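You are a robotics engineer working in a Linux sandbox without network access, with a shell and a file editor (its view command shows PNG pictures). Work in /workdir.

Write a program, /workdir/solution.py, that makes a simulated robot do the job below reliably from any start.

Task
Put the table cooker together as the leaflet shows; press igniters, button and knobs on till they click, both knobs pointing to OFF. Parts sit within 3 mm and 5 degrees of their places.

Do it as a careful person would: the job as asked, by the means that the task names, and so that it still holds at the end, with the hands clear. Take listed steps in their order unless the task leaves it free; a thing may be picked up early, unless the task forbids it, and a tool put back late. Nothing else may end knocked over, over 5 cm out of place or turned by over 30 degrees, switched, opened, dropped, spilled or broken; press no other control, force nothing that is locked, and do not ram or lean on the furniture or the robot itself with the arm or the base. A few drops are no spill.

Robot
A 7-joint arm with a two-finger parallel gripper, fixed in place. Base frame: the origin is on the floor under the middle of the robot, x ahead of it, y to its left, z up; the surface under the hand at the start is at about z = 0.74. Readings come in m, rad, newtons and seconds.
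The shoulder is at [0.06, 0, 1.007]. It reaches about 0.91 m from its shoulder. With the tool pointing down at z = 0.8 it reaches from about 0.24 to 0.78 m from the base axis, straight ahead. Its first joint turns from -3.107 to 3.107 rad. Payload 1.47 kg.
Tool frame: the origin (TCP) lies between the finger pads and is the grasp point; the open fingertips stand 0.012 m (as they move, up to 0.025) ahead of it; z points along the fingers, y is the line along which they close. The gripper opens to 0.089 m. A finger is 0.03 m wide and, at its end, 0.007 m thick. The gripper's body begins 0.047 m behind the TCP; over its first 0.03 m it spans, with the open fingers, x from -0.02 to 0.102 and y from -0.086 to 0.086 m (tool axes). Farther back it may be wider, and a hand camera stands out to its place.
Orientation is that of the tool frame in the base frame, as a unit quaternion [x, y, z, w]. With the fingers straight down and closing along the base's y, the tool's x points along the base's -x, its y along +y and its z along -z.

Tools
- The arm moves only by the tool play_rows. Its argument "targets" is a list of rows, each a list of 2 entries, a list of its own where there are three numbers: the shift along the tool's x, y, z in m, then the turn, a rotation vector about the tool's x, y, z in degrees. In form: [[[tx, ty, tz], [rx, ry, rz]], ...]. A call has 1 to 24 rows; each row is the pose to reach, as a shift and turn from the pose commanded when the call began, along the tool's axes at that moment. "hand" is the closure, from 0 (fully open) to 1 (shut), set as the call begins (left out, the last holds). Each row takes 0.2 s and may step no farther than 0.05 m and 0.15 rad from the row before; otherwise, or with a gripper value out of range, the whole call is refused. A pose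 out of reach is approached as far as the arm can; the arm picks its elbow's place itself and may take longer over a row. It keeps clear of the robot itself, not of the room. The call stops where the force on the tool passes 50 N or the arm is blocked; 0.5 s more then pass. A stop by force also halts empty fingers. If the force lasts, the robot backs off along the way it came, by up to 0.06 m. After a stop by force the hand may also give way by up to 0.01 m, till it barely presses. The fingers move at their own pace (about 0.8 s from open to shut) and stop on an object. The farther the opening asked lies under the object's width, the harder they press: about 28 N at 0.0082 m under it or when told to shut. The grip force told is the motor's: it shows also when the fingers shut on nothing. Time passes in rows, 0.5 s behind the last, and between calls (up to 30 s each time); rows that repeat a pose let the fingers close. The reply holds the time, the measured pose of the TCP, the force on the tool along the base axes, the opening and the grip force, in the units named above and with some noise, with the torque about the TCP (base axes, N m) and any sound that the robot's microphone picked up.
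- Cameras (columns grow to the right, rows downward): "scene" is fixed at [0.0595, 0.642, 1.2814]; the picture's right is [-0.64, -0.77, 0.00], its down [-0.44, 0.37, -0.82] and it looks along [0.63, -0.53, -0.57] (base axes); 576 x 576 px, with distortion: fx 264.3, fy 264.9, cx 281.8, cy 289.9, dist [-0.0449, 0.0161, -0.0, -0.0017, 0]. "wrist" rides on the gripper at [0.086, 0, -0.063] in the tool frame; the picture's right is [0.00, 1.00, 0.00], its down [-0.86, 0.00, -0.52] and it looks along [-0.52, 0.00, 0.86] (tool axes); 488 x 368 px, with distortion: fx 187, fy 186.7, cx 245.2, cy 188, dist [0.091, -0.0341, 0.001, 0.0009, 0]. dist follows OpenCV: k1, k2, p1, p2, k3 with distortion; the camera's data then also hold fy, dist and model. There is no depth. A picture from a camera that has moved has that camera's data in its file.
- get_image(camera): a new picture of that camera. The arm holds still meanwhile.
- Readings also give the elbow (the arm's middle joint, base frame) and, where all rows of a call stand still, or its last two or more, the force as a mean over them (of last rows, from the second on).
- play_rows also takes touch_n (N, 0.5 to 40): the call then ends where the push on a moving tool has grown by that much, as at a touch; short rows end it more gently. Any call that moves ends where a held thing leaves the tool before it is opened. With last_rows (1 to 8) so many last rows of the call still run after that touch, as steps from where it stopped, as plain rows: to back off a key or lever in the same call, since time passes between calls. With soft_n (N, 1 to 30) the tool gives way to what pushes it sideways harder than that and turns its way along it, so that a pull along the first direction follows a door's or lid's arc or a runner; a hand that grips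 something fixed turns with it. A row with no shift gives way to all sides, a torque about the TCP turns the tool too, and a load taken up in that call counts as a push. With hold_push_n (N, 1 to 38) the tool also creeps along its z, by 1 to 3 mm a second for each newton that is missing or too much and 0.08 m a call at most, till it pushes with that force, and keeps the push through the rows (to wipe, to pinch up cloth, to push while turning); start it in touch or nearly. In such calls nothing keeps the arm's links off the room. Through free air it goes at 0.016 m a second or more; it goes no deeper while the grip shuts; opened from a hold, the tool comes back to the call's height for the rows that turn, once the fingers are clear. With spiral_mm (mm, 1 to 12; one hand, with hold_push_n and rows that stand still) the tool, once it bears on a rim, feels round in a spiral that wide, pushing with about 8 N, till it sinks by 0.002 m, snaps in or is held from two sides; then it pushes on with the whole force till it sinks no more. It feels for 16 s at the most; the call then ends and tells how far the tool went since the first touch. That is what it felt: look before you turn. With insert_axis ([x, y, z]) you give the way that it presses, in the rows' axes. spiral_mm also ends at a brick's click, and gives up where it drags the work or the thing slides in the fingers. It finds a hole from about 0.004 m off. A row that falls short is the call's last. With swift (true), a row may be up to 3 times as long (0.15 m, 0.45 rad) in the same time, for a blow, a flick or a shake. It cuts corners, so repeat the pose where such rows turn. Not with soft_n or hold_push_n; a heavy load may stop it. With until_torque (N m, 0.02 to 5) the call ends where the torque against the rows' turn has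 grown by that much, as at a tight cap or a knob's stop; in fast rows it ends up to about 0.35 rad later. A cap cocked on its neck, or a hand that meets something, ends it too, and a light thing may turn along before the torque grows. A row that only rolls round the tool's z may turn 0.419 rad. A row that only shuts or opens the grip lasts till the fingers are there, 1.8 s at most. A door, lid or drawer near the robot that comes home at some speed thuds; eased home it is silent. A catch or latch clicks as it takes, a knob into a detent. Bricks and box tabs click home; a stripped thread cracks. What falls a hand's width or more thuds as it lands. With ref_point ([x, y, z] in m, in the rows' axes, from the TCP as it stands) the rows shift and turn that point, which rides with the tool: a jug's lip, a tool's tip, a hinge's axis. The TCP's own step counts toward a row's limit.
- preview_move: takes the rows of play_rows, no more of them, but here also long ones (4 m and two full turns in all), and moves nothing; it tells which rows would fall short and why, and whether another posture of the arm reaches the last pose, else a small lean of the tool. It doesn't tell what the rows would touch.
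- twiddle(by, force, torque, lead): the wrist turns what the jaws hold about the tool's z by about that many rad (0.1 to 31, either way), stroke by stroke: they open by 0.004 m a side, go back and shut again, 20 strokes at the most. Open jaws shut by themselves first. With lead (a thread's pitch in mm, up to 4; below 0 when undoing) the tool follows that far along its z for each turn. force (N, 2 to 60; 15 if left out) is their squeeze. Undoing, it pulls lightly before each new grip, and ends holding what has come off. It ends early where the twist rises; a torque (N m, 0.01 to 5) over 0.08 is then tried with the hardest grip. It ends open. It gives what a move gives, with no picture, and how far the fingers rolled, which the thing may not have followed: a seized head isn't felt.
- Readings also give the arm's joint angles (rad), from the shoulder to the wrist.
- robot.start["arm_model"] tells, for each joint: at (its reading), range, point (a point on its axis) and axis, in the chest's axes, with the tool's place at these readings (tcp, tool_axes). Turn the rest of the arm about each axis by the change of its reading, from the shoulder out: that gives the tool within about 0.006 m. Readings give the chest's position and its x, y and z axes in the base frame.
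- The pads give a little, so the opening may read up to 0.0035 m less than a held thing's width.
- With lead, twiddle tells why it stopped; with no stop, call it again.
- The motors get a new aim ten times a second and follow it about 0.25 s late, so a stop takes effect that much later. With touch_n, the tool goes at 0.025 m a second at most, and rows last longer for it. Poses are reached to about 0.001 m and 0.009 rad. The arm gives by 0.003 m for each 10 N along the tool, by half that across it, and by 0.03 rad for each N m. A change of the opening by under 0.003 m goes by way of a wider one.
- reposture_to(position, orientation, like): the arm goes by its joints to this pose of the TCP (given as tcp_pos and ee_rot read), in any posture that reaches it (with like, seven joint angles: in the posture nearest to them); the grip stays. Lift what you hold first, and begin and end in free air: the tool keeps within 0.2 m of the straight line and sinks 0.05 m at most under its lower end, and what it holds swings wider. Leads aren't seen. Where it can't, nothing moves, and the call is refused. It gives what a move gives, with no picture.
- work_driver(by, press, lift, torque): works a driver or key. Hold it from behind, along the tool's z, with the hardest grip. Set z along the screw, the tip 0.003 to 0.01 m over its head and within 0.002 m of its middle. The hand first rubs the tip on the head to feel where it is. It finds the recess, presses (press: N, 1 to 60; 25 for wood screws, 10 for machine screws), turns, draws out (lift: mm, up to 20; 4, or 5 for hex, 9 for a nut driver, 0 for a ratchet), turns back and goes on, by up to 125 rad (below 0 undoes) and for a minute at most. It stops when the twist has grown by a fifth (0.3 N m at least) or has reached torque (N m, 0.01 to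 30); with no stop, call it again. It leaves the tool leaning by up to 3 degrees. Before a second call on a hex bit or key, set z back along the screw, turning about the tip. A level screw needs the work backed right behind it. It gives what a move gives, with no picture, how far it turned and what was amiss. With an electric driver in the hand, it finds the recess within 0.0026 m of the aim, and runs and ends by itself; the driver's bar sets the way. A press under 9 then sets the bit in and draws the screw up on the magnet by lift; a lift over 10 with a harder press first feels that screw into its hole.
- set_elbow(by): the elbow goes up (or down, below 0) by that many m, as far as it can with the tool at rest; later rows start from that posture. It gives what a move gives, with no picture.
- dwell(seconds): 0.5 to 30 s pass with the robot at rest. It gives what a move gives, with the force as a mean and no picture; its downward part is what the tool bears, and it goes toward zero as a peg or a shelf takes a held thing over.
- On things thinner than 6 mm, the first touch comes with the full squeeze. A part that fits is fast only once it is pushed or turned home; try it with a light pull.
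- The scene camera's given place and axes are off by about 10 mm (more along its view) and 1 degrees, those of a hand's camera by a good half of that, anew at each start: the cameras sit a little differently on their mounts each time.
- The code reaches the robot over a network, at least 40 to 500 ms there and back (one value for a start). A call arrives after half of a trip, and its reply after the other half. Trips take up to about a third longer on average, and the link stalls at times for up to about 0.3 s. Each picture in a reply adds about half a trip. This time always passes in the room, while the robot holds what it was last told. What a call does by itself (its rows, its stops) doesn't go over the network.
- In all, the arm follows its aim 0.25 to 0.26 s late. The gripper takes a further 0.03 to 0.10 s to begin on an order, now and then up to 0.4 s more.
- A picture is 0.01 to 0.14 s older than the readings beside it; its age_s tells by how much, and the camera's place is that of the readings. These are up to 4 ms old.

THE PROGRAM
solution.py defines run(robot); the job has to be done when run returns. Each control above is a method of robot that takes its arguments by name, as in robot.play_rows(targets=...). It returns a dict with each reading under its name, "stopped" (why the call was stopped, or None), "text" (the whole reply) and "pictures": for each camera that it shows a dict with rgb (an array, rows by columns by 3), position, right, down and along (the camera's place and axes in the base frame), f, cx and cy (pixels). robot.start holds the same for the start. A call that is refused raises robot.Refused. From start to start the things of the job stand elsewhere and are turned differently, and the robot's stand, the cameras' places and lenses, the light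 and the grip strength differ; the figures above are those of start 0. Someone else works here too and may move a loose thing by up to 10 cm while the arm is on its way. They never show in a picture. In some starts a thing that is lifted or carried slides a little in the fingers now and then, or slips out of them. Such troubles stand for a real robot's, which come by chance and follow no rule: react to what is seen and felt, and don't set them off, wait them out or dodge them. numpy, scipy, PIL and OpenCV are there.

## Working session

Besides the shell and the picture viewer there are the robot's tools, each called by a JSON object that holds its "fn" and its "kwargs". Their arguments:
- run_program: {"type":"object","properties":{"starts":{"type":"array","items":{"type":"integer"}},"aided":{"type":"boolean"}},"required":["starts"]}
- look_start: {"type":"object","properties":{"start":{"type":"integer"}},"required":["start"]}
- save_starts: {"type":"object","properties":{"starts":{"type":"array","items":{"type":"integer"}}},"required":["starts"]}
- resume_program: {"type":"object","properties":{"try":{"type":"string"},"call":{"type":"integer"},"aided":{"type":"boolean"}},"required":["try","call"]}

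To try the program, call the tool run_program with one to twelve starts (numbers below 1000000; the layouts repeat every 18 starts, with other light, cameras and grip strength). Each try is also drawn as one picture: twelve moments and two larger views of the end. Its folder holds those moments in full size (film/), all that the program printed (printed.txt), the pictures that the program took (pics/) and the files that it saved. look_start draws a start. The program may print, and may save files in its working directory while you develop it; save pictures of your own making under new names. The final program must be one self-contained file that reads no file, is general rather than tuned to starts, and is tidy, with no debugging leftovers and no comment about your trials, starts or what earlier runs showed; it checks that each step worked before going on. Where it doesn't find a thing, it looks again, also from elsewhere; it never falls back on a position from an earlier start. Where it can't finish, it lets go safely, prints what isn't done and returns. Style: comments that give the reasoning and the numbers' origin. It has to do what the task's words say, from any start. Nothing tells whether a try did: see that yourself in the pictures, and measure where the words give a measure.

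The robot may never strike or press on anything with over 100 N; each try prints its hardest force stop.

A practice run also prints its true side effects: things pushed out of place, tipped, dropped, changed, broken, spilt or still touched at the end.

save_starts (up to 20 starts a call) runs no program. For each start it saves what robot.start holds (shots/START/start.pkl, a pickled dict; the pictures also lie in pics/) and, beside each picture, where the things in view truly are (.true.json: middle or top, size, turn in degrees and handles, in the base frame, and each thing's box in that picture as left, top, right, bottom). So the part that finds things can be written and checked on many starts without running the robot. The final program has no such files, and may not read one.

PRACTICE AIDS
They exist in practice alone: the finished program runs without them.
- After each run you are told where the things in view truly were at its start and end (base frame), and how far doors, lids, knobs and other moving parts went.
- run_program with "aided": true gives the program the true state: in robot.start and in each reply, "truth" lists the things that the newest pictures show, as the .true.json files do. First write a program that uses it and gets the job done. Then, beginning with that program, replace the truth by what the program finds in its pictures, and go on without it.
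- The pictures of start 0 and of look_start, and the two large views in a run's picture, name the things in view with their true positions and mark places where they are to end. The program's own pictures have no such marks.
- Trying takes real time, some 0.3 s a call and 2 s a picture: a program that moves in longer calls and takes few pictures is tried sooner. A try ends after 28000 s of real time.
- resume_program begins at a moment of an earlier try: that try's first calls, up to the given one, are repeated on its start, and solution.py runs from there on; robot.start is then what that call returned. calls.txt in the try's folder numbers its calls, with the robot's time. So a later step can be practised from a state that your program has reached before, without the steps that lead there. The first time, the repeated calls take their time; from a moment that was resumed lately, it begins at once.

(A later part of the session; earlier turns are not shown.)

View /workdir/runs/037_start220/film.png

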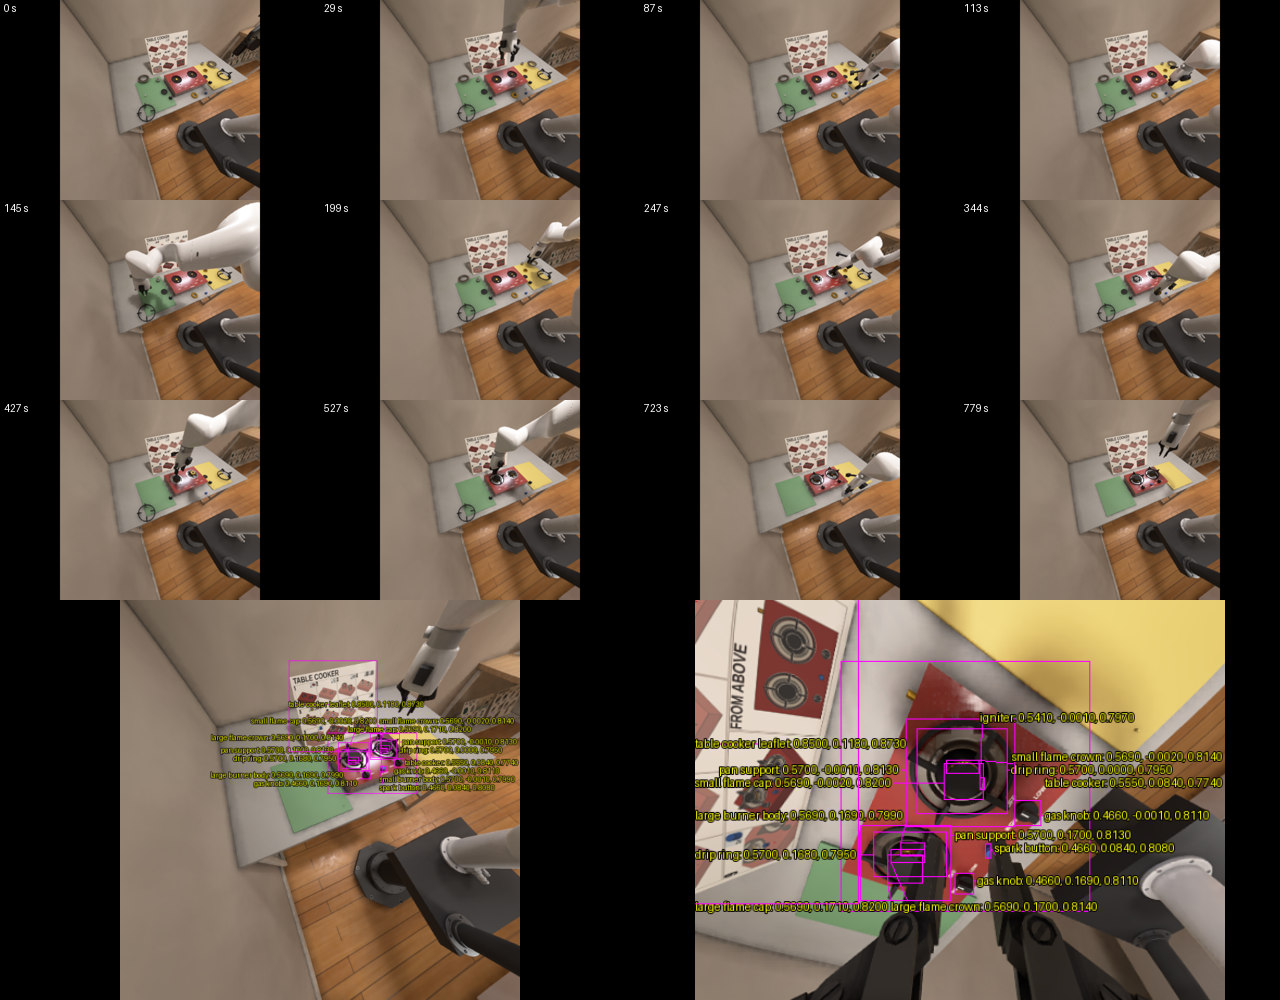

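{"fn": "run_program", "kwargs": {"starts": [225,226,227,228,229,230,231,232,233]}}

```text
start 225: the program ran to its end; ended at 639 s after 409 calls; force stops 0; side effects: none; picture: runs/038_start225/film.png
truly, at the start (base frame, m): table cooker middle [0.505, 0.134, 0.774], turned -90.0 degrees; drip ring middle [0.599, 0.586, 0.753], turned -76.0 degrees; large burner body middle [0.546, 0.418, 0.761], turned 153.0 degrees; large flame crown middle [0.374, 0.4, 0.754], turned 9.0 degrees; large flame cap middle [0.452, 0.391, 0.754], turned 179.0 degrees; pan support middle [0.434, 0.54, 0.769], turned -10.0 degrees; drip ring middle [0.582, -0.246, 0.754], turned -87.0 degrees; small burner body middle [0.619, -0.132, 0.761], turned 110.0 degrees; small flame crown middle [0.711, -0.145, 0.746], turned -74.0 degrees; small flame cap middle [0.484, -0.181, 0.754], turned 174.0 degrees; pan support middle [0.354, -0.303, 0.765], turned -162.0 degrees; igniter middle [0.305, 0.406, 0.75], turned 119.0 degrees; gas knob middle [0.333, 0.225, 0.751], turned -39.0 degrees; igniter middle [0.348, -0.188, 0.758], turned -97.0 degrees; gas knob middle [0.554, -0.118, 0.759], turned 59.0 degrees; spark button middle [0.623, -0.316, 0.755], turned -76.0 degrees
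truly, at the end (base frame, m): table cooker middle [0.504, 0.134, 0.774], turned -90.0 degrees; drip ring middle [0.52, 0.049, 0.795], turned -107.0 degrees; large burner body middle [0.52, 0.219, 0.799], turned 136.0 degrees; large flame crown middle [0.52, 0.219, 0.814], turned -6.0 degrees; large flame cap middle [0.519, 0.219, 0.82], turned 164.0 degrees; pan support middle [0.519, 0.218, 0.813], turned -90.0 degrees; drip ring middle [0.519, 0.219, 0.795], turned -41.0 degrees; small burner body middle [0.52, 0.049, 0.799], turned 125.0 degrees; small flame crown middle [0.52, 0.049, 0.814], turned -59.0 degrees; small flame cap middle [0.52, 0.049, 0.82], turned -156.0 degrees; pan support middle [0.52, 0.05, 0.813], turned -90.0 degrees; igniter middle [0.491, 0.219, 0.797], turned 59.0 degrees; gas knob middle [0.415, 0.219, 0.811], turned -90.0 degrees; gas knob middle [0.415, 0.049, 0.811], turned -89.0 degrees; spark button middle [0.415, 0.134, 0.808], turned -32.0 degrees; table cooker leaflet middle [0.796, 0.164, 0.873], turned -89.0 degrees
The cooker is assembled.

start 226: the program ran to its end; ended at 636 s after 403 calls; force stops 0; side effects: none; picture: runs/038_start226/film.png
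truly, at the start (base frame, m): table cooker middle [0.455, 0.034, 0.774], turned -90.0 degrees; drip ring middle [0.591, 0.484, 0.753], turned 3.0 degrees; large burner body middle [0.447, 0.42, 0.761], turned 3.0 degrees; large flame crown middle [0.679, 0.363, 0.746], turned -98.0 degrees; large flame cap middle [0.287, 0.14, 0.746], turned -2.0 degrees; pan support middle [0.298, 0.427, 0.765], turned 109.0 degrees; drip ring middle [0.606, -0.354, 0.754], turned 89.0 degrees; small burner body middle [0.671, -0.247, 0.753], turned 13.0 degrees; small flame crown middle [0.284, -0.053, 0.746], turned 156.0 degrees; small flame cap middle [0.417, -0.196, 0.754], turned -90.0 degrees; pan support middle [0.383, -0.375, 0.769], turned -21.0 degrees; igniter middle [0.357, 0.242, 0.758], turned -10.0 degrees; gas knob middle [0.254, 0.222, 0.751], turned -64.0 degrees; gas knob middle [0.528, -0.248, 0.759], turned -66.0 degrees; spark button middle [0.325, -0.193, 0.755], turned -123.0 degrees; green prep board middle [0.445, 0.349, 0.747], turned -90.0 degrees
truly, at the end (base frame, m): table cooker middle [0.455, 0.034, 0.774], turned -90.0 degrees; drip ring middle [0.469, 0.118, 0.795], turned -61.0 degrees; large burner body middle [0.47, 0.119, 0.799], turned -10.0 degrees; large flame crown middle [0.47, 0.119, 0.814], turned -84.0 degrees; large flame cap middle [0.47, 0.119, 0.82], turned -2.0 degrees; pan support middle [0.47, 0.12, 0.813], turned 90.0 degrees; drip ring middle [0.47, -0.051, 0.795], turned 120.0 degrees; small burner body middle [0.47, -0.051, 0.799], turned 28.0 degrees; small flame crown middle [0.47, -0.051, 0.814], turned 171.0 degrees; small flame cap middle [0.47, -0.052, 0.82], turned -60.0 degrees; pan support middle [0.471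, -0.051, 0.813], turned 0.0 degrees; igniter middle [0.441, 0.119, 0.797], turned -68.0 degrees; gas knob middle [0.366, 0.119, 0.811], turned -90.0 degrees; igniter middle [0.441, -0.051, 0.796], turned -167.0 degrees; gas knob middle [0.366, -0.051, 0.811], turned -90.0 degrees; spark button middle [0.366, 0.034, 0.808], turned -92.0 degrees
large burner body: the fingers closed to 0 mm instead of 42 mm
The cooker is assembled.

start 227: the program ran to its end; ended at 688 s after 475 calls; force stops 0; side effects: none; picture: runs/038_start227/film.png
truly, at the start (base frame, m): table cooker middle [0.505, 0.234, 0.774], turned -90.0 degrees; drip ring middle [0.626, 0.605, 0.754], turned 124.0 degrees; large burner body middle [0.648, 0.482, 0.761], turned -106.0 degrees; large flame crown middle [0.553, 0.464, 0.754], turned -90.0 degrees; large flame cap middle [0.467, 0.464, 0.754], turned -90.0 degrees; pan support middle [0.401, 0.7, 0.765], turned 162.0 degrees; drip ring middle [0.675, -0.166, 0.754], turned -26.0 degrees; small burner body middle [0.598, -0.041, 0.761], turned 13.0 degrees; small flame crown middle [0.329, 0.196, 0.746], turned -167.0 degrees; small flame cap middle [0.54, -0.034, 0.754], turned 97.0 degrees; pan support middle [0.441, -0.15, 0.769], turned 177.0 degrees; igniter middle [0.525, 0.69, 0.745], turned -5.0 degrees; gas knob middle [0.322, 0.357, 0.751], turned -78.0 degrees; igniter middle [0.637, -0.068, 0.758], turned -95.0 degrees; gas knob middle [0.333, -0.188, 0.759], turned -120.0 degrees; spark button middle [0.343, 0.275, 0.747], turned 118.0 degrees
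truly, at the end (base frame, m): table cooker middle [0.504, 0.234, 0.774], turned -90.0 degrees; drip ring middle [0.519, 0.32, 0.795], turned 138.0 degrees; large burner body middle [0.52, 0.32, 0.799], turned -121.0 degrees; large flame crown middle [0.52, 0.319, 0.814], turned -105.0 degrees; large flame cap middle [0.519, 0.319, 0.82], turned -135.0 degrees; pan support middle [0.52, 0.32, 0.813], turned 90.0 degrees; drip ring middle [0.519, 0.15, 0.795], turned 4.0 degrees; small burner body middle [0.52, 0.15, 0.799], turned 60.0 degrees; small flame crown middle [0.52, 0.15, 0.814], turned 178.0 degrees; small flame cap middle [0.519, 0.149, 0.82], turned 112.0 degrees; pan support middle [0.519, 0.149, 0.813], turned 180.0 degrees; gas knob middle [0.415, 0.319, 0.811], turned -90.0 degrees; igniter middle [0.491, 0.319, 0.797], turned -98.0 degrees; gas knob middle [0.415, 0.149, 0.811], turned -91.0 degrees; spark button middle [0.415, 0.234, 0.808], turned 147.0 degrees; table cooker leaflet middle [0.795, 0.21, 0.873], turned -92.0 degrees
No loose igniter is known; looking over the table again.
small burner body: it slipped out of the fingers
large flame cap: it slipped out of the fingers
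The cooker is assembled.

start 228: the program ran to its end; ended at 550 s after 396 calls; force stops 0; side effects: none; picture: runs/038_start228/film.png
truly, at the start (base frame, m): table cooker middle [0.505, 0.134, 0.774], turned -90.0 degrees; drip ring middle [0.621, 0.585, 0.754], turned 154.0 degrees; large burner body middle [0.729, 0.442, 0.753], turned -178.0 degrees; large flame crown middle [0.502, 0.543, 0.754], turned -87.0 degrees; large flame cap middle [0.467, 0.364, 0.754], turned -90.0 degrees; pan support middle [0.379, 0.496, 0.769], turned 14.0 degrees; drip ring middle [0.574, -0.318, 0.753], turned 167.0 degrees; small burner body middle [0.607, -0.07, 0.761], turned -90.0 degrees; small flame crown middle [0.317, -0.183, 0.753], turned 111.0 degrees; small flame cap middle [0.404, -0.179, 0.754], turned -57.0 degrees; pan support middle [0.4, -0.316, 0.765], turned -23.0 degrees; igniter middle [0.605, 0.43, 0.758], turned -3.0 degrees; gas knob middle [0.344, 0.366, 0.759], turned -108.0 degrees; igniter middle [0.315, 0.098, 0.75], turned 118.0 degrees; gas knob middle [0.761, -0.134, 0.751], turned -42.0 degrees; spark button middle [0.347, 0.204, 0.747], turned -120.0 degrees
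truly, at the end (base frame, m): table cooker middle [0.505, 0.134, 0.774], turned -90.0 degrees; drip ring middle [0.52, 0.218, 0.795], turned 138.0 degrees; large burner body middle [0.52, 0.219, 0.799], turned 152.0 degrees; large flame crown middle [0.52, 0.22, 0.814], turned -105.0 degrees; large flame cap middle [0.519, 0.219, 0.82], turned -105.0 degrees; pan support middle [0.52, 0.219, 0.813], turned 0.0 degrees; drip ring middle [0.519, 0.048, 0.795], turned -148.0 degrees; small burner body middle [0.52, 0.049, 0.799], turned -44.0 degrees; small flame crown middle [0.52, 0.049, 0.814], turned 112.0 degrees; small flame cap middle [0.52, 0.05, 0.82], turned -25.0 degrees; pan support middle [0.52, 0.049, 0.813], turned 0.0 degrees; gas knob middle [0.416, 0.219, 0.811], turned -90.0 degrees; gas knob middle [0.416, 0.049, 0.811], turned -89.0 degrees; spark button middle [0.416, 0.134, 0.808], turned -90.0 degrees; table cooker leaflet middle [0.792, 0.133, 0.873], turned -88.0 degrees; yellow prep board middle [0.495, -0.181, 0.747], turned -90.0 degrees
The cooker is assembled.

start 229: the program ran to its end; ended at 604 s after 391 calls; force stops 0; side effects: none; picture: runs/038_start229/film.png
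truly, at the start (base frame, m): table cooker middle [0.505, 0.234, 0.774], turned -90.0 degrees; drip ring middle [0.644, 0.639, 0.754], turned -51.0 degrees; large burner body middle [0.659, 0.499, 0.761], turned 154.0 degrees; large flame crown middle [0.553, 0.464, 0.754], turned -90.0 degrees; large flame cap middle [0.467, 0.464, 0.754], turned -90.0 degrees; pan support middle [0.387, 0.632, 0.769], turned 151.0 degrees; drip ring middle [0.661, -0.2, 0.752], turned -131.0 degrees; small burner body middle [0.632, -0.078, 0.761], turned -89.0 degrees; small flame crown middle [0.76, -0.056, 0.746], turned -140.0 degrees; small flame cap middle [0.325, 0.078, 0.746], turned -37.0 degrees; pan support middle [0.427, -0.153, 0.769], turned -94.0 degrees; gas knob middle [0.307, 0.359, 0.751], turned -179.0 degrees; igniter middle [0.314, -0.19, 0.75], turned 178.0 degrees; gas knob middle [0.348, 0.188, 0.751], turned 66.0 degrees; spark button middle [0.328, 0.238, 0.747], turned -74.0 degrees; yellow prep board middle [0.495, -0.081, 0.747], turned -90.0 degrees
truly, at the end (base frame, m): table cooker middle [0.505, 0.234, 0.774], turned -90.0 degrees; drip ring middle [0.52, 0.32, 0.795], turned -47.0 degrees; large burner body middle [0.52, 0.319, 0.799], turned 137.0 degrees; large flame crown middle [0.52, 0.318, 0.814], turned -105.0 degrees; large flame cap middle [0.521, 0.318, 0.82], turned -105.0 degrees; pan support middle [0.52, 0.319, 0.813], turned 90.0 degrees; drip ring middle [0.52, 0.149, 0.795], turned -85.0 degrees; small burner body middle [0.52, 0.149, 0.799], turned -59.0 degrees; small flame crown middle [0.52, 0.149, 0.814], turned -80.0 degrees; small flame cap middle [0.519, 0.148, 0.82], turned 23.0 degrees; pan support middle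 [0.521, 0.149, 0.813], turned -90.0 degrees; gas knob middle [0.416, 0.319, 0.811], turned -90.0 degrees; gas knob middle [0.416, 0.149, 0.811], turned -90.0 degrees; spark button middle [0.416, 0.234, 0.808], turned -74.0 degrees; table cooker leaflet middle [0.802, 0.224, 0.873], turned -88.0 degrees; yellow prep board middle [0.495, -0.081, 0.747], turned -90.0 degrees
small flame crown: there is no clear way for the arm
The cooker is assembled.

start 230: the program ran to its end; ended at 580 s after 400 calls; force stops 0; side effects: none; picture: runs/038_start230/film.png
truly, at the start (base frame, m): table cooker middle [0.455, 0.134, 0.774], turned -90.0 degrees; drip ring middle [0.54, 0.499, 0.754], turned -90.0 degrees; large burner body middle [0.683, 0.392, 0.753], turned -27.0 degrees; large flame crown middle [0.663, 0.516, 0.746], turned 71.0 degrees; large flame cap middle [0.49, 0.363, 0.754], turned -25.0 degrees; pan support middle [0.31, 0.582, 0.765], turned -153.0 degrees; drip ring middle [0.62, -0.28, 0.753], turned 95.0 degrees; small burner body middle [0.689, -0.171, 0.753], turned -105.0 degrees; small flame crown middle [0.369, -0.173, 0.754], turned 36.0 degrees; small flame cap middle [0.57, -0.122, 0.754], turned 28.0 degrees; pan support middle [0.392, -0.297, 0.769], turned -83.0 degrees; gas knob middle [0.571, 0.39, 0.759], turned 64.0 degrees; gas knob middle [0.275, -0.041, 0.756], turned -12.0 degrees; spark button middle [0.325, -0.089, 0.755], turned 14.0 degrees; yellow prep board middle [0.445, -0.181, 0.747], turned -90.0 degrees
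truly, at the end (base frame, m): table cooker middle [0.455, 0.134, 0.774], turned -90.0 degrees; drip ring middle [0.47, 0.219, 0.795], turned -105.0 degrees; large burner body middle [0.47, 0.219, 0.799], turned -42.0 degrees; large flame crown middle [0.47, 0.219, 0.814], turned 85.0 degrees; large flame cap middle [0.47, 0.219, 0.82], turned -40.0 degrees; pan support middle [0.471, 0.22, 0.813], turned -180.0 degrees; drip ring middle [0.471, 0.049, 0.795], turned 125.0 degrees; small burner body middle [0.469, 0.049, 0.799], turned -90.0 degrees; small flame crown middle [0.469, 0.049, 0.814], turned 66.0 degrees; small flame cap middle [0.469, 0.05, 0.82], turned 41.0 degrees; pan support middle [0.47, 0.048, 0.813], turned 0.0 degrees; igniter middle [0.441, 0.219, 0.797], turned 81.0 degrees; gas knob middle [0.366, 0.219, 0.811], turned -90.0 degrees; gas knob middle [0.366, 0.049, 0.811], turned -90.0 degrees; spark button middle [0.366, 0.134, 0.808], turned 57.0 degrees; yellow prep board middle [0.445, -0.181, 0.747], turned -90.0 degrees
The cooker is assembled.

start 231: the program ran to its end; ended at 570 s after 388 calls; force stops 0; side effects: none; picture: runs/038_start231/film.png
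truly, at the start (base frame, m): table cooker middle [0.455, 0.034, 0.774], turned -90.0 degrees; drip ring middle [0.58, 0.467, 0.754], turned 168.0 degrees; large burner body middle [0.504, 0.259, 0.761], turned 146.0 degrees; large flame crown middle [0.72, 0.31, 0.746], turned -104.0 degrees; large flame cap middle [0.417, 0.264, 0.754], turned -90.0 degrees; pan support middle [0.335, 0.407, 0.769], turned -169.0 degrees; drip ring middle [0.558, -0.423, 0.753], turned 129.0 degrees; small burner body middle [0.593, -0.228, 0.761], turned -14.0 degrees; small flame crown middle [0.712, -0.287, 0.746], turned -50.0 degrees; small flame cap middle [0.421, -0.214, 0.754], turned -91.0 degrees; pan support middle [0.388, -0.352, 0.769], turned 4.0 degrees; igniter middle [0.246, 0.294, 0.75], turned -70.0 degrees; gas knob middle [0.257, 0.081, 0.751], turned 15.0 degrees; igniter middle [0.31, -0.029, 0.75], turned -173.0 degrees; gas knob middle [0.322, -0.181, 0.759], turned -42.0 degrees; spark button middle [0.285, 0.022, 0.747], turned 72.0 degrees
truly, at the end (base frame, m): table cooker middle [0.454, 0.034, 0.774], turned -90.0 degrees; drip ring middle [0.469, 0.12, 0.795], turned 153.0 degrees; large burner body middle [0.47, 0.119, 0.799], turned 131.0 degrees; large flame crown middle [0.471, 0.119, 0.814], turned -119.0 degrees; large flame cap middle [0.47, 0.119, 0.82], turned -121.0 degrees; pan support middle [0.471, 0.118, 0.813], turned 90.0 degrees; drip ring middle [0.469, -0.051, 0.795], turned 158.0 degrees; small burner body middle [0.47, -0.051, 0.799], turned 15.0 degrees; small flame crown middle [0.47, -0.051, 0.814], turned 84.0 degrees; small flame cap middle [0.47, -0.05, 0.82], turned -61.0 degrees; pan support middle [0.47, -0.052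, 0.813], turned 90.0 degrees; igniter middle [0.441, -0.051, 0.797], turned -158.0 degrees; gas knob middle [0.365, 0.119, 0.811], turned -90.0 degrees; igniter middle [0.441, 0.119, 0.797], turned -173.0 degrees; gas knob middle [0.366, -0.051, 0.811], turned -90.0 degrees; spark button middle [0.365, 0.034, 0.808], turned 71.0 degrees
The cooker is assembled.

start 232: the program ran to its end; ended at 646 s after 385 calls; force stops 0; side effects: none; picture: runs/038_start232/film.png
truly, at the start (base frame, m): table cooker middle [0.333, 0.452, 0.774], turned -45.0 degrees; drip ring middle [0.109, 0.808, 0.754], turned -33.0 degrees; large burner body middle [0.26, 0.74, 0.761], turned -121.0 degrees; large flame crown middle [0.199, 0.692, 0.754], turned 98.0 degrees; large flame cap middle [0.144, 0.588, 0.754], turned -45.0 degrees; pan support middle [-0.02, 0.672, 0.769], turned 52.0 degrees; drip ring middle [0.676, 0.283, 0.754], turned 146.0 degrees; small burner body middle [0.586, 0.38, 0.761], turned -45.0 degrees; small flame crown middle [0.499, 0.311, 0.754], turned -156.0 degrees; small flame cap middle [0.704, 0.41, 0.746], turned -57.0 degrees; pan support middle [0.564, 0.122, 0.769], turned 15.0 degrees; gas knob middle [0.211, 0.327, 0.751], turned -72.0 degrees; gas knob middle [0.293, 0.268, 0.751], turned 18.0 degrees; spark button middle [0.483, 0.003, 0.747], turned 127.0 degrees; table cooker leaflet middle [0.527, 0.646, 0.873], turned -45.0 degrees; yellow prep board middle [0.549, 0.222, 0.747], turned -45.0 degrees
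truly, at the end (base frame, m): table cooker middle [0.333, 0.452, 0.774], turned -45.0 degrees; drip ring middle [0.283, 0.523, 0.795], turned -63.0 degrees; large burner body middle [0.284, 0.523, 0.799], turned -136.0 degrees; large flame crown middle [0.284, 0.524, 0.814], turned 78.0 degrees; large flame cap middle [0.284, 0.523, 0.82], turned -75.0 degrees; pan support middle [0.285, 0.522, 0.813], turned 45.0 degrees; drip ring middle [0.404, 0.402, 0.795], turned 177.0 degrees; small burner body middle [0.404, 0.402, 0.799], turned -30.0 degrees; small flame crown middle [0.404, 0.402, 0.814], turned -96.0 degrees; small flame cap middle [0.404, 0.403, 0.82], turned -41.0 degrees; pan support middle [0.404, 0.402, 0.813], turned 45.0 degrees; igniter middle [0.383, 0.382, 0.797], turned 154.0 degrees; gas knob middle [0.21, 0.449, 0.811], turned -45.0 degrees; igniter middle [0.263, 0.502, 0.797], turned -29.0 degrees; gas knob middle [0.33, 0.329, 0.811], turned -46.0 degrees; spark button middle [0.27, 0.389, 0.808], turned 172.0 degrees
The cooker is assembled.

start 233: the program ran to its end; ended at 654 s after 407 calls; force stops 0; side effects: none; picture: runs/038_start233/film.png
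truly, at the start (base frame, m): table cooker middle [0.275, -0.368, 0.774], turned -135.0 degrees; drip ring middle [0.593, -0.171, 0.754], turned -135.0 degrees; large burner body middle [0.528, -0.296, 0.761], turned -135.0 degrees; large flame crown middle [0.692, -0.309, 0.746], turned 81.0 degrees; large flame cap middle [0.302, -0.066, 0.751], turned 120.0 degrees; pan support middle [0.459, 0.039, 0.765], turned 164.0 degrees; drip ring middle [0.102, -0.724, 0.754], turned 151.0 degrees; small burner body middle [0.078, -0.595, 0.761], turned -112.0 degrees; small flame crown middle [0.173, -0.588, 0.754], turned 12.0 degrees; small flame cap middle [-0.001, -0.365, 0.747], turned -41.0 degrees; pan support middle [-0.075, -0.584, 0.769], turned 148.0 degrees; igniter middle [0.179, -0.231, 0.75], turned 62.0 degrees; gas knob middle [0.506, -0.241, 0.759], turned 58.0 degrees; igniter middle [0.16, -0.201, 0.75], turned -22.0 degrees; gas knob middle [0.069, -0.344, 0.751], turned -24.0 degrees; spark button middle [0.144, -0.255, 0.747], turned 21.0 degrees
truly, at the end (base frame, m): table cooker middle [0.275, -0.368, 0.774], turned -135.0 degrees; drip ring middle [0.346, -0.32, 0.795], turned -167.0 degrees; large burner body middle [0.346, -0.319, 0.799], turned -150.0 degrees; large flame crown middle [0.346, -0.319, 0.814], turned 65.0 degrees; large flame cap middle [0.346, -0.319, 0.82], turned 121.0 degrees; pan support middle [0.347, -0.319, 0.813], turned 135.0 degrees; drip ring middle [0.225, -0.439, 0.795], turned 134.0 degrees; small burner body middle [0.225, -0.439, 0.799], turned -97.0 degrees; small flame crown middle [0.225, -0.439, 0.814], turned 29.0 degrees; small flame cap middle [0.225, -0.439, 0.82], turned -40.0 degrees;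 pan support middle [0.225, -0.439, 0.813], turned -135.0 degrees; igniter middle [0.325, -0.299, 0.797], turned 77.0 degrees; gas knob middle [0.152, -0.365, 0.811], turned -135.0 degrees; igniter middle [0.205, -0.419, 0.797], turned -7.0 degrees; gas knob middle [0.272, -0.245, 0.811], turned -135.0 degrees; spark button middle [0.212, -0.305, 0.808], turned 20.0 degrees
right drip ring: it slipped out of the fingers
The cooker is assembled.
```

```bash
cd /workdir/runs/038_start226; ls | head; ls pics | grep png | tr '\n' ' ' | cut -c1-1500; echo; sed -n 1,3p calls.txt | cut -c1-200; df -h /workdir | tail -1
```

```text
calls.txt
film
film.png
pics
printed.txt
solution.py
000_scene.png 000_wrist.png 002_wrist.png 005_wrist.png 007_wrist.png 010_wrist.png 014_wrist.png 016_wrist.png 020_wrist.png 022_wrist.png 025_wrist.png 027_wrist.png 031_wrist.png 035_wrist.png 037_wrist.png 039_wrist.png 042_wrist.png 045_wrist.png 047_wrist.png 051_wrist.png 054_wrist.png 067_wrist.png 079_wrist.png 081_wrist.png 084_wrist.png 086_wrist.png 089_wrist.png 098_wrist.png 107_wrist.png 110_wrist.png 122_wrist.png 139_wrist.png 143_wrist.png 151_wrist.png 162_wrist.png 164_wrist.png 177_wrist.png 180_wrist.png 182_wrist.png 184_wrist.png 193_wrist.png 205_wrist.png 207_wrist.png 215_wrist.png 229_wrist.png 231_wrist.png 241_wrist.png 251_wrist.png 254_wrist.png 263_wrist.png 274_wrist.png 276_wrist.png 290_wrist.png 300_wrist.png 302_wrist.png 313_wrist.png 324_wrist.png 326_wrist.png 337_wrist.png 346_wrist.png 348_wrist.png 360_wrist.png 368_wrist.png 370_wrist.png 378_wrist.png 390_wrist.png 392_wrist.png 400_wrist.png 412_wrist.png 414_wrist.png 421_wrist.png 432_wrist.png 434_wrist.png 436_wrist.png 438_wrist.png 440_wrist.png 442_wrist.png 445_wrist.png 

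1 2.8 s play_rows
2 3.0 s get_image
3 6.8 s play_rows
/dev/vda        252G  6.3G   75G   8% /
```

```bash
cd /workdir/runs/038_start226; cat > /tmp/v.py <<'E'
import cv2,numpy as np,sys
I=[]
for n in sys.argv[1:]:
    im=cv2.imread(f'pics/{n}_wrist.png'); im=(255*(im/255.)**0.8).astype('u1'); cv2.putText(im,n,(5,20),0,0.6,(255,0,255),2); I.append(im)
cv2.imwrite('/workdir/view/a.png',np.vstack([np.hstack(I[:3]),np.hstack(I[3:6])]))
E
python3 /tmp/v.py 110 164 177 180 184 193
```

```text
(no output)
```

View /workdir/view/a.png

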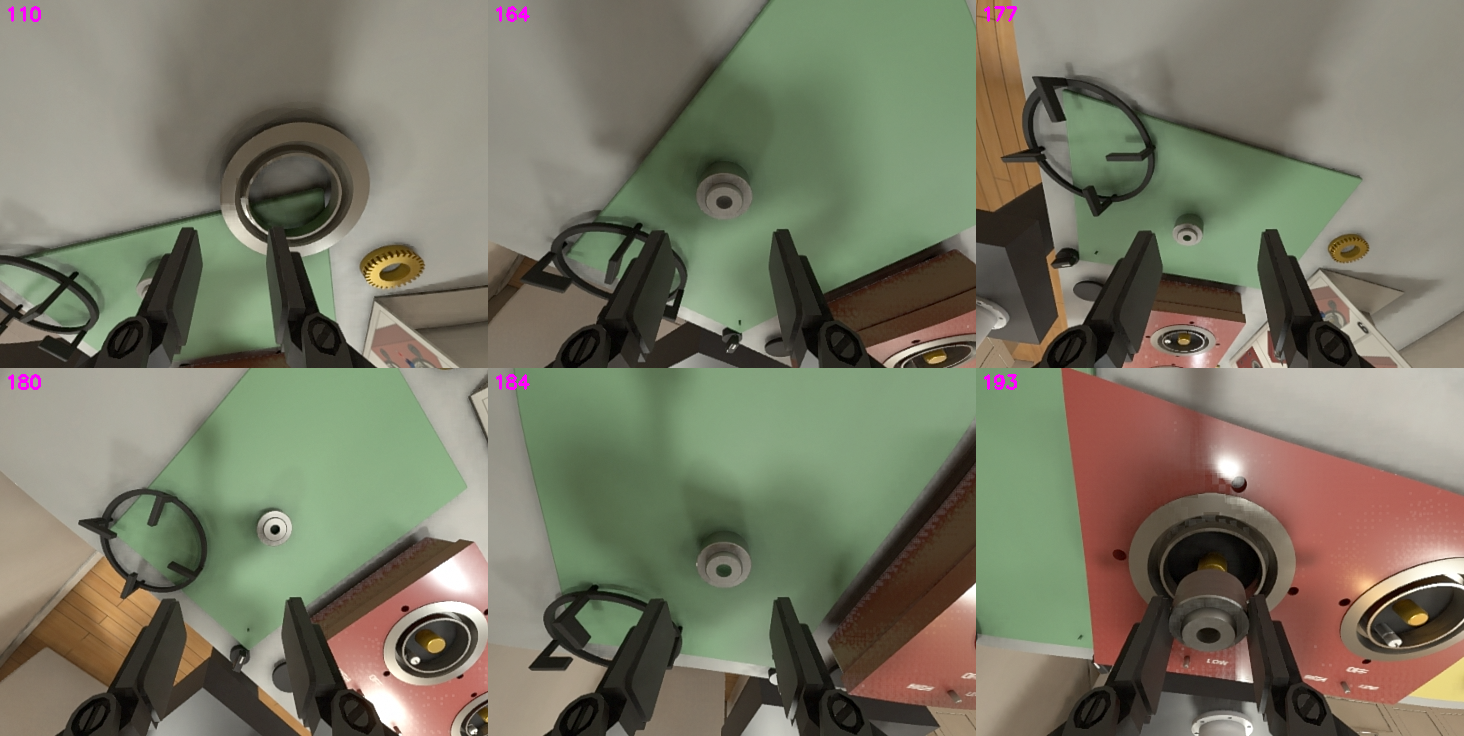

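{"fn": "run_program", "kwargs": {"starts": [165,166,167,169,196,198,205,206,207]}}

```text
start 165: the program ran to its end; ended at 529 s after 412 calls; force stops 0; side effects: none; picture: runs/039_start165/film.png
truly, at the start (base frame, m): table cooker middle [0.333, 0.381, 0.774], turned -45.0 degrees; drip ring middle [0.192, 0.73, 0.754], turned 31.0 degrees; large burner body middle [0.13, 0.353, 0.753], turned 22.0 degrees; large flame crown middle [0.139, 0.603, 0.754], turned -80.0 degrees; large flame cap middle [0.078, 0.527, 0.754], turned 71.0 degrees; pan support middle [-0.07, 0.632, 0.765], turned 28.0 degrees; drip ring middle [0.691, 0.163, 0.754], turned -90.0 degrees; small burner body middle [0.656, 0.305, 0.759], turned 92.0 degrees; small flame crown middle [0.556, 0.245, 0.754], turned 91.0 degrees; small flame cap middle [0.263, 0.202, 0.746], turned -180.0 degrees; pan support middle [0.539, 0.005, 0.765], turned -97.0 degrees; gas knob middle [0.05, 0.429, 0.759], turned 27.0 degrees; gas knob middle [0.47, 0.207, 0.759], turned -82.0 degrees; spark button middle [0.329, 0.109, 0.747], turned 58.0 degrees; yellow prep board middle [0.549, 0.151, 0.747], turned -45.0 degrees; table cooker leaflet middle [0.52, 0.61, 0.873], turned -46.0 degrees
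truly, at the end (base frame, m): table cooker middle [0.333, 0.381, 0.774], turned -45.0 degrees; drip ring middle [0.284, 0.451, 0.795], turned -57.0 degrees; large burner body middle [0.283, 0.452, 0.799], turned 8.0 degrees; large flame crown middle [0.283, 0.452, 0.814], turned -109.0 degrees; large flame cap middle [0.283, 0.453, 0.82], turned 40.0 degrees; pan support middle [0.283, 0.451, 0.813], turned -45.0 degrees; drip ring middle [0.404, 0.332, 0.795], turned -60.0 degrees; small burner body middle [0.404, 0.332, 0.799], turned 46.0 degrees; small flame crown middle [0.404, 0.332, 0.814], turned 106.0 degrees; small flame cap middle [0.403, 0.332, 0.82], turned -180.0 degrees; pan support middle [0.402, 0.331, 0.813], turned -45.0 degrees; igniter middle [0.383, 0.311, 0.797], turned 143.0 degrees; gas knob middle [0.21, 0.378, 0.811], turned -45.0 degrees; gas knob middle [0.33, 0.258, 0.811], turned -45.0 degrees; spark button middle [0.27, 0.318, 0.808], turned 87.0 degrees; yellow prep board middle [0.549, 0.151, 0.747], turned -45.0 degrees
The cooker is assembled.

start 166: the program ran to its end; ended at 590 s after 438 calls; force stops 0; side effects: none; picture: runs/039_start166/film.png
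truly, at the start (base frame, m): table cooker middle [0.555, 0.084, 0.774], turned -90.0 degrees; drip ring middle [0.739, 0.435, 0.752], turned 42.0 degrees; large burner body middle [0.662, 0.313, 0.761], turned 90.0 degrees; large flame crown middle [0.384, 0.077, 0.746], turned -167.0 degrees; large flame cap middle [0.517, 0.314, 0.754], turned -90.0 degrees; pan support middle [0.397, 0.52, 0.765], turned 77.0 degrees; drip ring middle [0.647, -0.367, 0.754], turned 104.0 degrees; small burner body middle [0.696, -0.258, 0.761], turned -116.0 degrees; small flame crown middle [0.596, -0.223, 0.754], turned -107.0 degrees; small flame cap middle [0.522, -0.156, 0.754], turned -61.0 degrees; pan support middle [0.461, -0.353, 0.769], turned -13.0 degrees; igniter middle [0.544, 0.48, 0.758], turned -107.0 degrees; gas knob middle [0.441, 0.29, 0.759], turned -60.0 degrees; igniter middle [0.401, -0.067, 0.75], turned 130.0 degrees; gas knob middle [0.441, -0.147, 0.759], turned -72.0 degrees; spark button middle [0.36, -0.035, 0.747], turned 160.0 degrees
truly, at the end (base frame, m): table cooker middle [0.555, 0.084, 0.774], turned -90.0 degrees; drip ring middle [0.569, 0.168, 0.795], turned -2.0 degrees; large burner body middle [0.569, 0.169, 0.799], turned 77.0 degrees; large flame crown middle [0.569, 0.169, 0.814], turned -167.0 degrees; large flame cap middle [0.57, 0.169, 0.82], turned -151.0 degrees; pan support middle [0.569, 0.169, 0.813], turned 0.0 degrees; drip ring middle [0.57, -0.001, 0.795], turned 163.0 degrees; small burner body middle [0.57, -0.001, 0.799], turned -103.0 degrees; small flame crown middle [0.569, -0.001, 0.814], turned -76.0 degrees; small flame cap middle [0.569, 0.0, 0.82], turned -46.0 degrees; pan support middle [0.569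, -0.001, 0.813], turned 0.0 degrees; igniter middle [0.541, -0.001, 0.797], turned -154.0 degrees; gas knob middle [0.466, 0.169, 0.811], turned -90.0 degrees; gas knob middle [0.466, -0.001, 0.811], turned -90.0 degrees; spark button middle [0.466, 0.084, 0.808], turned 175.0 degrees; table cooker leaflet middle [0.85, 0.118, 0.873], turned -90.0 degrees
right drip ring: it slipped out of the fingers
large flame cap: it slipped out of the fingers
The cooker is assembled.

start 167: the program ran to its end; ended at 569 s after 411 calls; force stops 0; side effects: none; picture: runs/039_start167/film.png
truly, at the start (base frame, m): table cooker middle [0.505, 0.134, 0.774], turned -90.0 degrees; drip ring middle [0.567, 0.607, 0.752], turned 164.0 degrees; large burner body middle [0.609, 0.408, 0.761], turned -60.0 degrees; large flame crown middle [0.353, 0.57, 0.754], turned -2.0 degrees; large flame cap middle [0.623, 0.485, 0.754], turned -178.0 degrees; pan support middle [0.341, 0.422, 0.769], turned -51.0 degrees; drip ring middle [0.68, -0.232, 0.753], turned 75.0 degrees; small burner body middle [0.543, -0.122, 0.761], turned 129.0 degrees; small flame crown middle [0.562, -0.29, 0.754], turned 21.0 degrees; small flame cap middle [0.467, -0.096, 0.754], turned -90.0 degrees; pan support middle [0.444, -0.314, 0.765], turned 85.0 degrees; igniter middle [0.36, 0.163, 0.75], turned 78.0 degrees; gas knob middle [0.315, 0.214, 0.751], turned 111.0 degrees; igniter middle [0.576, -0.212, 0.758], turned 57.0 degrees; gas knob middle [0.322, 0.08, 0.751], turned -127.0 degrees; spark button middle [0.357, -0.004, 0.747], turned 166.0 degrees
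truly, at the end (base frame, m): table cooker middle [0.553, 0.143, 0.774], turned -88.0 degrees; drip ring middle [0.565, 0.228, 0.795], turned 105.0 degrees; large burner body middle [0.565, 0.229, 0.799], turned -73.0 degrees; large flame crown middle [0.565, 0.228, 0.814], turned -28.0 degrees; large flame cap middle [0.565, 0.229, 0.82], turned 154.0 degrees; pan support middle [0.565, 0.229, 0.813], turned -88.0 degrees; drip ring middle [0.571, 0.059, 0.795], turned 106.0 degrees; small burner body middle [0.571, 0.059, 0.799], turned 137.0 degrees; small flame crown middle [0.571, 0.059, 0.814], turned 53.0 degrees; small flame cap middle [0.571, 0.058, 0.82], turned -73.0 degrees; pan support middle [0.571, 0.06, 0.813], turned 92.0 degrees; gas knob middle [0.461, 0.225, 0.811], turned -88.0 degrees; igniter middle [0.542, 0.058, 0.797], turned 71.0 degrees; gas knob middle [0.466, 0.055, 0.811], turned -88.0 degrees; spark button middle [0.464, 0.14, 0.808], turned -178.0 degrees; table cooker leaflet middle [0.775, 0.213, 0.873], turned -92.0 degrees
left igniter: the cooker was no longer where it had been seen
large flame crown: it slipped out of the fingers
The cooker is assembled.

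start 169: the program ran to its end; ended at 552 s after 389 calls; force stops 0; side effects: none; picture: runs/039_start169/film.png
truly, at the start (base frame, m): table cooker middle [0.368, 0.416, 0.774], turned -45.0 degrees; drip ring middle [0.11, 0.746, 0.754], turned -174.0 degrees; large burner body middle [0.149, 0.341, 0.753], turned 153.0 degrees; large flame crown middle [0.219, 0.621, 0.754], turned -151.0 degrees; large flame cap middle [0.117, 0.523, 0.754], turned 135.0 degrees; pan support middle [-0.02, 0.597, 0.765], turned 35.0 degrees; drip ring middle [0.745, 0.159, 0.754], turned 146.0 degrees; small burner body middle [0.721, 0.38, 0.753], turned 55.0 degrees; small flame crown middle [0.343, 0.204, 0.746], turned -125.0 degrees; small flame cap middle [0.482, 0.195, 0.754], turned 46.0 degrees; pan support middle [0.581, 0.053, 0.769], turned 67.0 degrees; igniter middle [0.099, 0.412, 0.75], turned -87.0 degrees; gas knob middle [0.065, 0.44, 0.755], turned 32.0 degrees; igniter middle [0.239, 0.301, 0.75], turned -61.0 degrees; gas knob middle [0.558, 0.296, 0.759], turned 172.0 degrees; spark button middle [0.3, 0.244, 0.747], turned 166.0 degrees
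truly, at the end (base frame, m): table cooker middle [0.368, 0.416, 0.774], turned -45.0 degrees; drip ring middle [0.319, 0.486, 0.795], turned -117.0 degrees; large burner body middle [0.319, 0.487, 0.799], turned 135.0 degrees; large flame crown middle [0.319, 0.487, 0.814], turned -166.0 degrees; large flame cap middle [0.319, 0.488, 0.82], turned 104.0 degrees; pan support middle [0.319, 0.488, 0.813], turned -44.0 degrees; drip ring middle [0.438, 0.368, 0.795], turned -124.0 degrees; small burner body middle [0.439, 0.366, 0.799], turned 63.0 degrees; small flame crown middle [0.439, 0.367, 0.814], turned -115.0 degrees; small flame cap middle [0.439, 0.368, 0.82], turned 61.0 degrees; pan support middle [0.439, 0.367, 0.813], turned 135.0 degrees; igniter middle [0.419, 0.347, 0.797], turned -118.0 degrees; gas knob middle [0.245, 0.413, 0.811], turned -45.0 degrees; gas knob middle [0.366, 0.293, 0.811], turned -45.0 degrees; spark button middle [0.305, 0.353, 0.808], turned 167.0 degrees; yellow prep board middle [0.584, 0.187, 0.747], turned -45.0 degrees
The cooker is assembled.

start 196: the program ran to its end; ended at 488 s after 373 calls; force stops 0; side effects: none; picture: runs/039_start196/film.png
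truly, at the start (base frame, m): table cooker middle [0.333, 0.452, 0.774], turned -45.0 degrees; drip ring middle [0.109, 0.808, 0.754], turned -33.0 degrees; large burner body middle [0.26, 0.74, 0.761], turned -121.0 degrees; large flame crown middle [0.199, 0.692, 0.754], turned 98.0 degrees; pan support middle [-0.02, 0.672, 0.769], turned 52.0 degrees; drip ring middle [0.676, 0.283, 0.754], turned 146.0 degrees; small burner body middle [0.586, 0.38, 0.761], turned -45.0 degrees; small flame crown middle [0.499, 0.311, 0.754], turned -156.0 degrees; small flame cap middle [0.704, 0.41, 0.746], turned -57.0 degrees; pan support middle [0.564, 0.122, 0.769], turned 15.0 degrees; gas knob middle [0.211, 0.327, 0.751], turned -72.0 degrees; igniter middle [0.402, 0.248, 0.758], turned -120.0 degrees; gas knob middle [0.293, 0.268, 0.751], turned 18.0 degrees; spark button middle [0.483, 0.003, 0.747], turned 127.0 degrees; yellow prep board middle [0.549, 0.222, 0.747], turned -45.0 degrees; table cooker leaflet middle [0.527, 0.646, 0.873], turned -45.0 degrees
truly, at the end (base frame, m): table cooker middle [0.333, 0.452, 0.774], turned -45.0 degrees; drip ring middle [0.284, 0.523, 0.795], turned -34.0 degrees; large burner body middle [0.284, 0.523, 0.799], turned -135.0 degrees; large flame crown middle [0.284, 0.523, 0.814], turned 83.0 degrees; large flame cap middle [0.284, 0.523, 0.82], turned -75.0 degrees; pan support middle [0.284, 0.523, 0.813], turned 45.0 degrees; drip ring middle [0.404, 0.401, 0.795], turned 177.0 degrees; small burner body middle [0.404, 0.402, 0.799], turned -30.0 degrees; small flame crown middle [0.404, 0.403, 0.814], turned -96.0 degrees; small flame cap middle [0.405, 0.403, 0.82], turned -41.0 degrees; pan support middle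 [0.404, 0.402, 0.813], turned 45.0 degrees; igniter middle [0.384, 0.382, 0.797], turned 153.0 degrees; gas knob middle [0.21, 0.449, 0.811], turned -45.0 degrees; gas knob middle [0.33, 0.329, 0.811], turned -45.0 degrees; spark button middle [0.27, 0.389, 0.808], turned 158.0 degrees; table cooker leaflet middle [0.527, 0.646, 0.873], turned -45.0 degrees
The cooker is assembled.

start 198: the program ran to its end; ended at 508 s after 382 calls; force stops 0; side effects: none; picture: runs/039_start198/film.png
truly, at the start (base frame, m): table cooker middle [0.555, 0.184, 0.774], turned -90.0 degrees; drip ring middle [0.637, 0.599, 0.754], turned 127.0 degrees; large burner body middle [0.753, 0.441, 0.753], turned 37.0 degrees; large flame crown middle [0.51, 0.427, 0.754], turned 52.0 degrees; large flame cap middle [0.369, 0.232, 0.746], turned 174.0 degrees; pan support middle [0.463, 0.567, 0.769], turned 97.0 degrees; drip ring middle [0.711, -0.159, 0.754], turned 173.0 degrees; small burner body middle [0.485, -0.141, 0.761], turned -30.0 degrees; small flame crown middle [0.365, -0.075, 0.753], turned 0.0 degrees; small flame cap middle [0.482, -0.033, 0.754], turned -180.0 degrees; pan support middle [0.495, -0.275, 0.765], turned 151.0 degrees; igniter middle [0.36, 0.165, 0.75], turned 179.0 degrees; gas knob middle [0.357, 0.407, 0.759], turned 166.0 degrees; igniter middle [0.406, 0.118, 0.75], turned -65.0 degrees; gas knob middle [0.359, 0.02, 0.751], turned 146.0 degrees; spark button middle [0.373, 0.091, 0.747], turned 6.0 degrees
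truly, at the end (base frame, m): table cooker middle [0.555, 0.184, 0.774], turned -90.0 degrees; drip ring middle [0.569, 0.27, 0.795], turned 111.0 degrees; large burner body middle [0.57, 0.27, 0.799], turned 22.0 degrees; large flame crown middle [0.57, 0.27, 0.814], turned 37.0 degrees; large flame cap middle [0.569, 0.27, 0.82], turned 173.0 degrees; pan support middle [0.571, 0.269, 0.813], turned 0.0 degrees; drip ring middle [0.571, 0.099, 0.795], turned -172.0 degrees; small burner body middle [0.57, 0.099, 0.799], turned 0.0 degrees; small flame crown middle [0.571, 0.099, 0.814], turned 0.0 degrees; small flame cap middle [0.57, 0.099, 0.82], turned -90.0 degrees; pan support middle [0.57, 0.098, 0.813], turned 180.0 degrees; gas knob middle [0.466, 0.269, 0.811], turned -90.0 degrees; igniter middle [0.541, 0.269, 0.797], turned -50.0 degrees; gas knob middle [0.466, 0.099, 0.811], turned -90.0 degrees; spark button middle [0.466, 0.184, 0.808], turned 6.0 degrees; table cooker leaflet middle [0.838, 0.169, 0.873], turned -90.0 degrees
The cooker is assembled.

start 205: the program ran to its end; ended at 755 s after 425 calls; force stops 0; side effects: none; picture: runs/039_start205/film.png
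truly, at the start (base frame, m): table cooker middle [0.368, 0.416, 0.774], turned -45.0 degrees; drip ring middle [0.11, 0.746, 0.754], turned -174.0 degrees; large burner body middle [0.149, 0.341, 0.753], turned 153.0 degrees; large flame crown middle [0.219, 0.621, 0.754], turned -151.0 degrees; large flame cap middle [0.117, 0.523, 0.754], turned 135.0 degrees; pan support middle [-0.02, 0.597, 0.765], turned 35.0 degrees; drip ring middle [0.745, 0.159, 0.754], turned 146.0 degrees; small burner body middle [0.721, 0.38, 0.753], turned 55.0 degrees; small flame crown middle [0.343, 0.204, 0.746], turned -125.0 degrees; small flame cap middle [0.482, 0.195, 0.754], turned 46.0 degrees; pan support middle [0.581, 0.053, 0.769], turned 67.0 degrees; igniter middle [0.099, 0.412, 0.75], turned -87.0 degrees; gas knob middle [0.065, 0.44, 0.755], turned 32.0 degrees; igniter middle [0.239, 0.301, 0.75], turned -61.0 degrees; gas knob middle [0.558, 0.296, 0.759], turned 172.0 degrees; spark button middle [0.3, 0.244, 0.747], turned 166.0 degrees
truly, at the end (base frame, m): table cooker middle [0.416, 0.464, 0.774], turned -45.0 degrees; drip ring middle [0.366, 0.535, 0.795], turned -113.0 degrees; large burner body middle [0.366, 0.535, 0.799], turned 136.0 degrees; large flame crown middle [0.367, 0.536, 0.814], turned -166.0 degrees; large flame cap middle [0.367, 0.535, 0.82], turned 104.0 degrees; pan support middle [0.365, 0.535, 0.813], turned -45.0 degrees; drip ring middle [0.486, 0.415, 0.795], turned 118.0 degrees; small burner body middle [0.487, 0.415, 0.799], turned 69.0 degrees; small flame crown middle [0.487, 0.416, 0.814], turned -111.0 degrees; small flame cap middle [0.488, 0.416, 0.82], turned 61.0 degrees; pan support middle [0.486, 0.415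, 0.813], turned 135.0 degrees; igniter middle [0.466, 0.394, 0.797], turned -114.0 degrees; gas knob middle [0.293, 0.461, 0.811], turned -45.0 degrees; gas knob middle [0.413, 0.341, 0.811], turned -45.0 degrees; spark button middle [0.353, 0.401, 0.808], turned -179.0 degrees; table cooker leaflet middle [0.563, 0.626, 0.873], turned -42.0 degrees
left igniter: the cooker was no longer where it had been seen
right gas knob: it slipped out of the fingers
The cooker is assembled.

start 206: the program ran to its end; ended at 578 s after 398 calls; force stops 0; side effects: none; picture: runs/039_start206/film.png
truly, at the start (base frame, m): table cooker middle [0.455, 0.134, 0.774], turned -90.0 degrees; drip ring middle [0.54, 0.499, 0.754], turned -90.0 degrees; large burner body middle [0.701, 0.423, 0.753], turned -53.0 degrees; large flame crown middle [0.503, 0.364, 0.754], turned -90.0 degrees; large flame cap middle [0.584, 0.349, 0.754], turned 88.0 degrees; pan support middle [0.336, 0.587, 0.765], turned -9.0 degrees; drip ring middle [0.588, -0.238, 0.754], turned -144.0 degrees; small burner body middle [0.534, -0.083, 0.761], turned 33.0 degrees; small flame crown middle [0.29, 0.097, 0.746], turned -152.0 degrees; small flame cap middle [0.258, -0.204, 0.747], turned -159.0 degrees; pan support middle [0.397, -0.319, 0.765], turned 95.0 degrees; igniter middle [0.291, 0.183, 0.75], turned 55.0 degrees; gas knob middle [0.297, 0.239, 0.751], turned 114.0 degrees; igniter middle [0.261, -0.139, 0.75], turned -160.0 degrees; gas knob middle [0.355, -0.107, 0.759], turned 145.0 degrees; spark button middle [0.601, -0.109, 0.755], turned 113.0 degrees
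truly, at the end (base frame, m): table cooker middle [0.455, 0.134, 0.774], turned -90.0 degrees; drip ring middle [0.47, 0.22, 0.795], turned -120.0 degrees; large burner body middle [0.47, 0.22, 0.799], turned -97.0 degrees; large flame crown middle [0.47, 0.22, 0.814], turned -105.0 degrees; large flame cap middle [0.47, 0.22, 0.82], turned 87.0 degrees; pan support middle [0.471, 0.22, 0.813], turned -90.0 degrees; drip ring middle [0.469, 0.05, 0.795], turned -115.0 degrees; small burner body middle [0.471, 0.049, 0.799], turned 47.0 degrees; small flame crown middle [0.471, 0.049, 0.814], turned -165.0 degrees; small flame cap middle [0.471, 0.048, 0.82], turned -158.0 degrees; pan support middle [0.471, 0.051, 0.813], turned -180.0 degrees; gas knob middle [0.366, 0.219, 0.811], turned -90.0 degrees; gas knob middle [0.366, 0.049, 0.811], turned -90.0 degrees; spark button middle [0.366, 0.134, 0.808], turned 157.0 degrees; table cooker leaflet middle [0.742, 0.127, 0.873], turned -88.0 degrees; yellow prep board middle [0.445, -0.181, 0.747], turned -90.0 degrees
The cooker is assembled.

start 207: the program ran to its end; ended at 520 s after 376 calls; force stops 0; side effects: none; picture: runs/039_start207/film.png
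truly, at the start (base frame, m): table cooker middle [0.505, 0.134, 0.774], turned -90.0 degrees; drip ring middle [0.599, 0.586, 0.753], turned -76.0 degrees; large burner body middle [0.546, 0.418, 0.761], turned 153.0 degrees; large flame crown middle [0.374, 0.4, 0.754], turned 9.0 degrees; large flame cap middle [0.452, 0.391, 0.754], turned 179.0 degrees; pan support middle [0.434, 0.54, 0.769], turned -10.0 degrees; drip ring middle [0.582, -0.246, 0.754], turned -87.0 degrees; small burner body middle [0.619, -0.132, 0.761], turned 110.0 degrees; small flame crown middle [0.711, -0.145, 0.746], turned -74.0 degrees; small flame cap middle [0.484, -0.181, 0.754], turned 174.0 degrees; pan support middle [0.354, -0.303, 0.765], turned -162.0 degrees; igniter middle [0.305, 0.406, 0.75], turned 119.0 degrees; gas knob middle [0.333, 0.225, 0.751], turned -39.0 degrees; igniter middle [0.348, -0.188, 0.758], turned -97.0 degrees; gas knob middle [0.554, -0.118, 0.759], turned 59.0 degrees; spark button middle [0.623, -0.316, 0.755], turned -76.0 degrees
truly, at the end (base frame, m): table cooker middle [0.504, 0.134, 0.774], turned -90.0 degrees; drip ring middle [0.52, 0.049, 0.795], turned -106.0 degrees; large burner body middle [0.52, 0.219, 0.799], turned 136.0 degrees; large flame crown middle [0.52, 0.219, 0.814], turned -6.0 degrees; large flame cap middle [0.519, 0.219, 0.82], turned 165.0 degrees; pan support middle [0.519, 0.219, 0.813], turned -90.0 degrees; drip ring middle [0.52, 0.22, 0.795], turned -41.0 degrees; small burner body middle [0.52, 0.049, 0.799], turned 125.0 degrees; small flame crown middle [0.52, 0.049, 0.814], turned -58.0 degrees; small flame cap middle [0.52, 0.049, 0.82], turned -156.0 degrees; pan support middle [0.52, 0.049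, 0.813], turned -90.0 degrees; gas knob middle [0.415, 0.219, 0.811], turned -90.0 degrees; igniter middle [0.491, 0.049, 0.797], turned -67.0 degrees; gas knob middle [0.415, 0.049, 0.811], turned -90.0 degrees; spark button middle [0.415, 0.134, 0.808], turned -31.0 degrees; table cooker leaflet middle [0.796, 0.164, 0.873], turned -89.0 degrees
The cooker is assembled.
```

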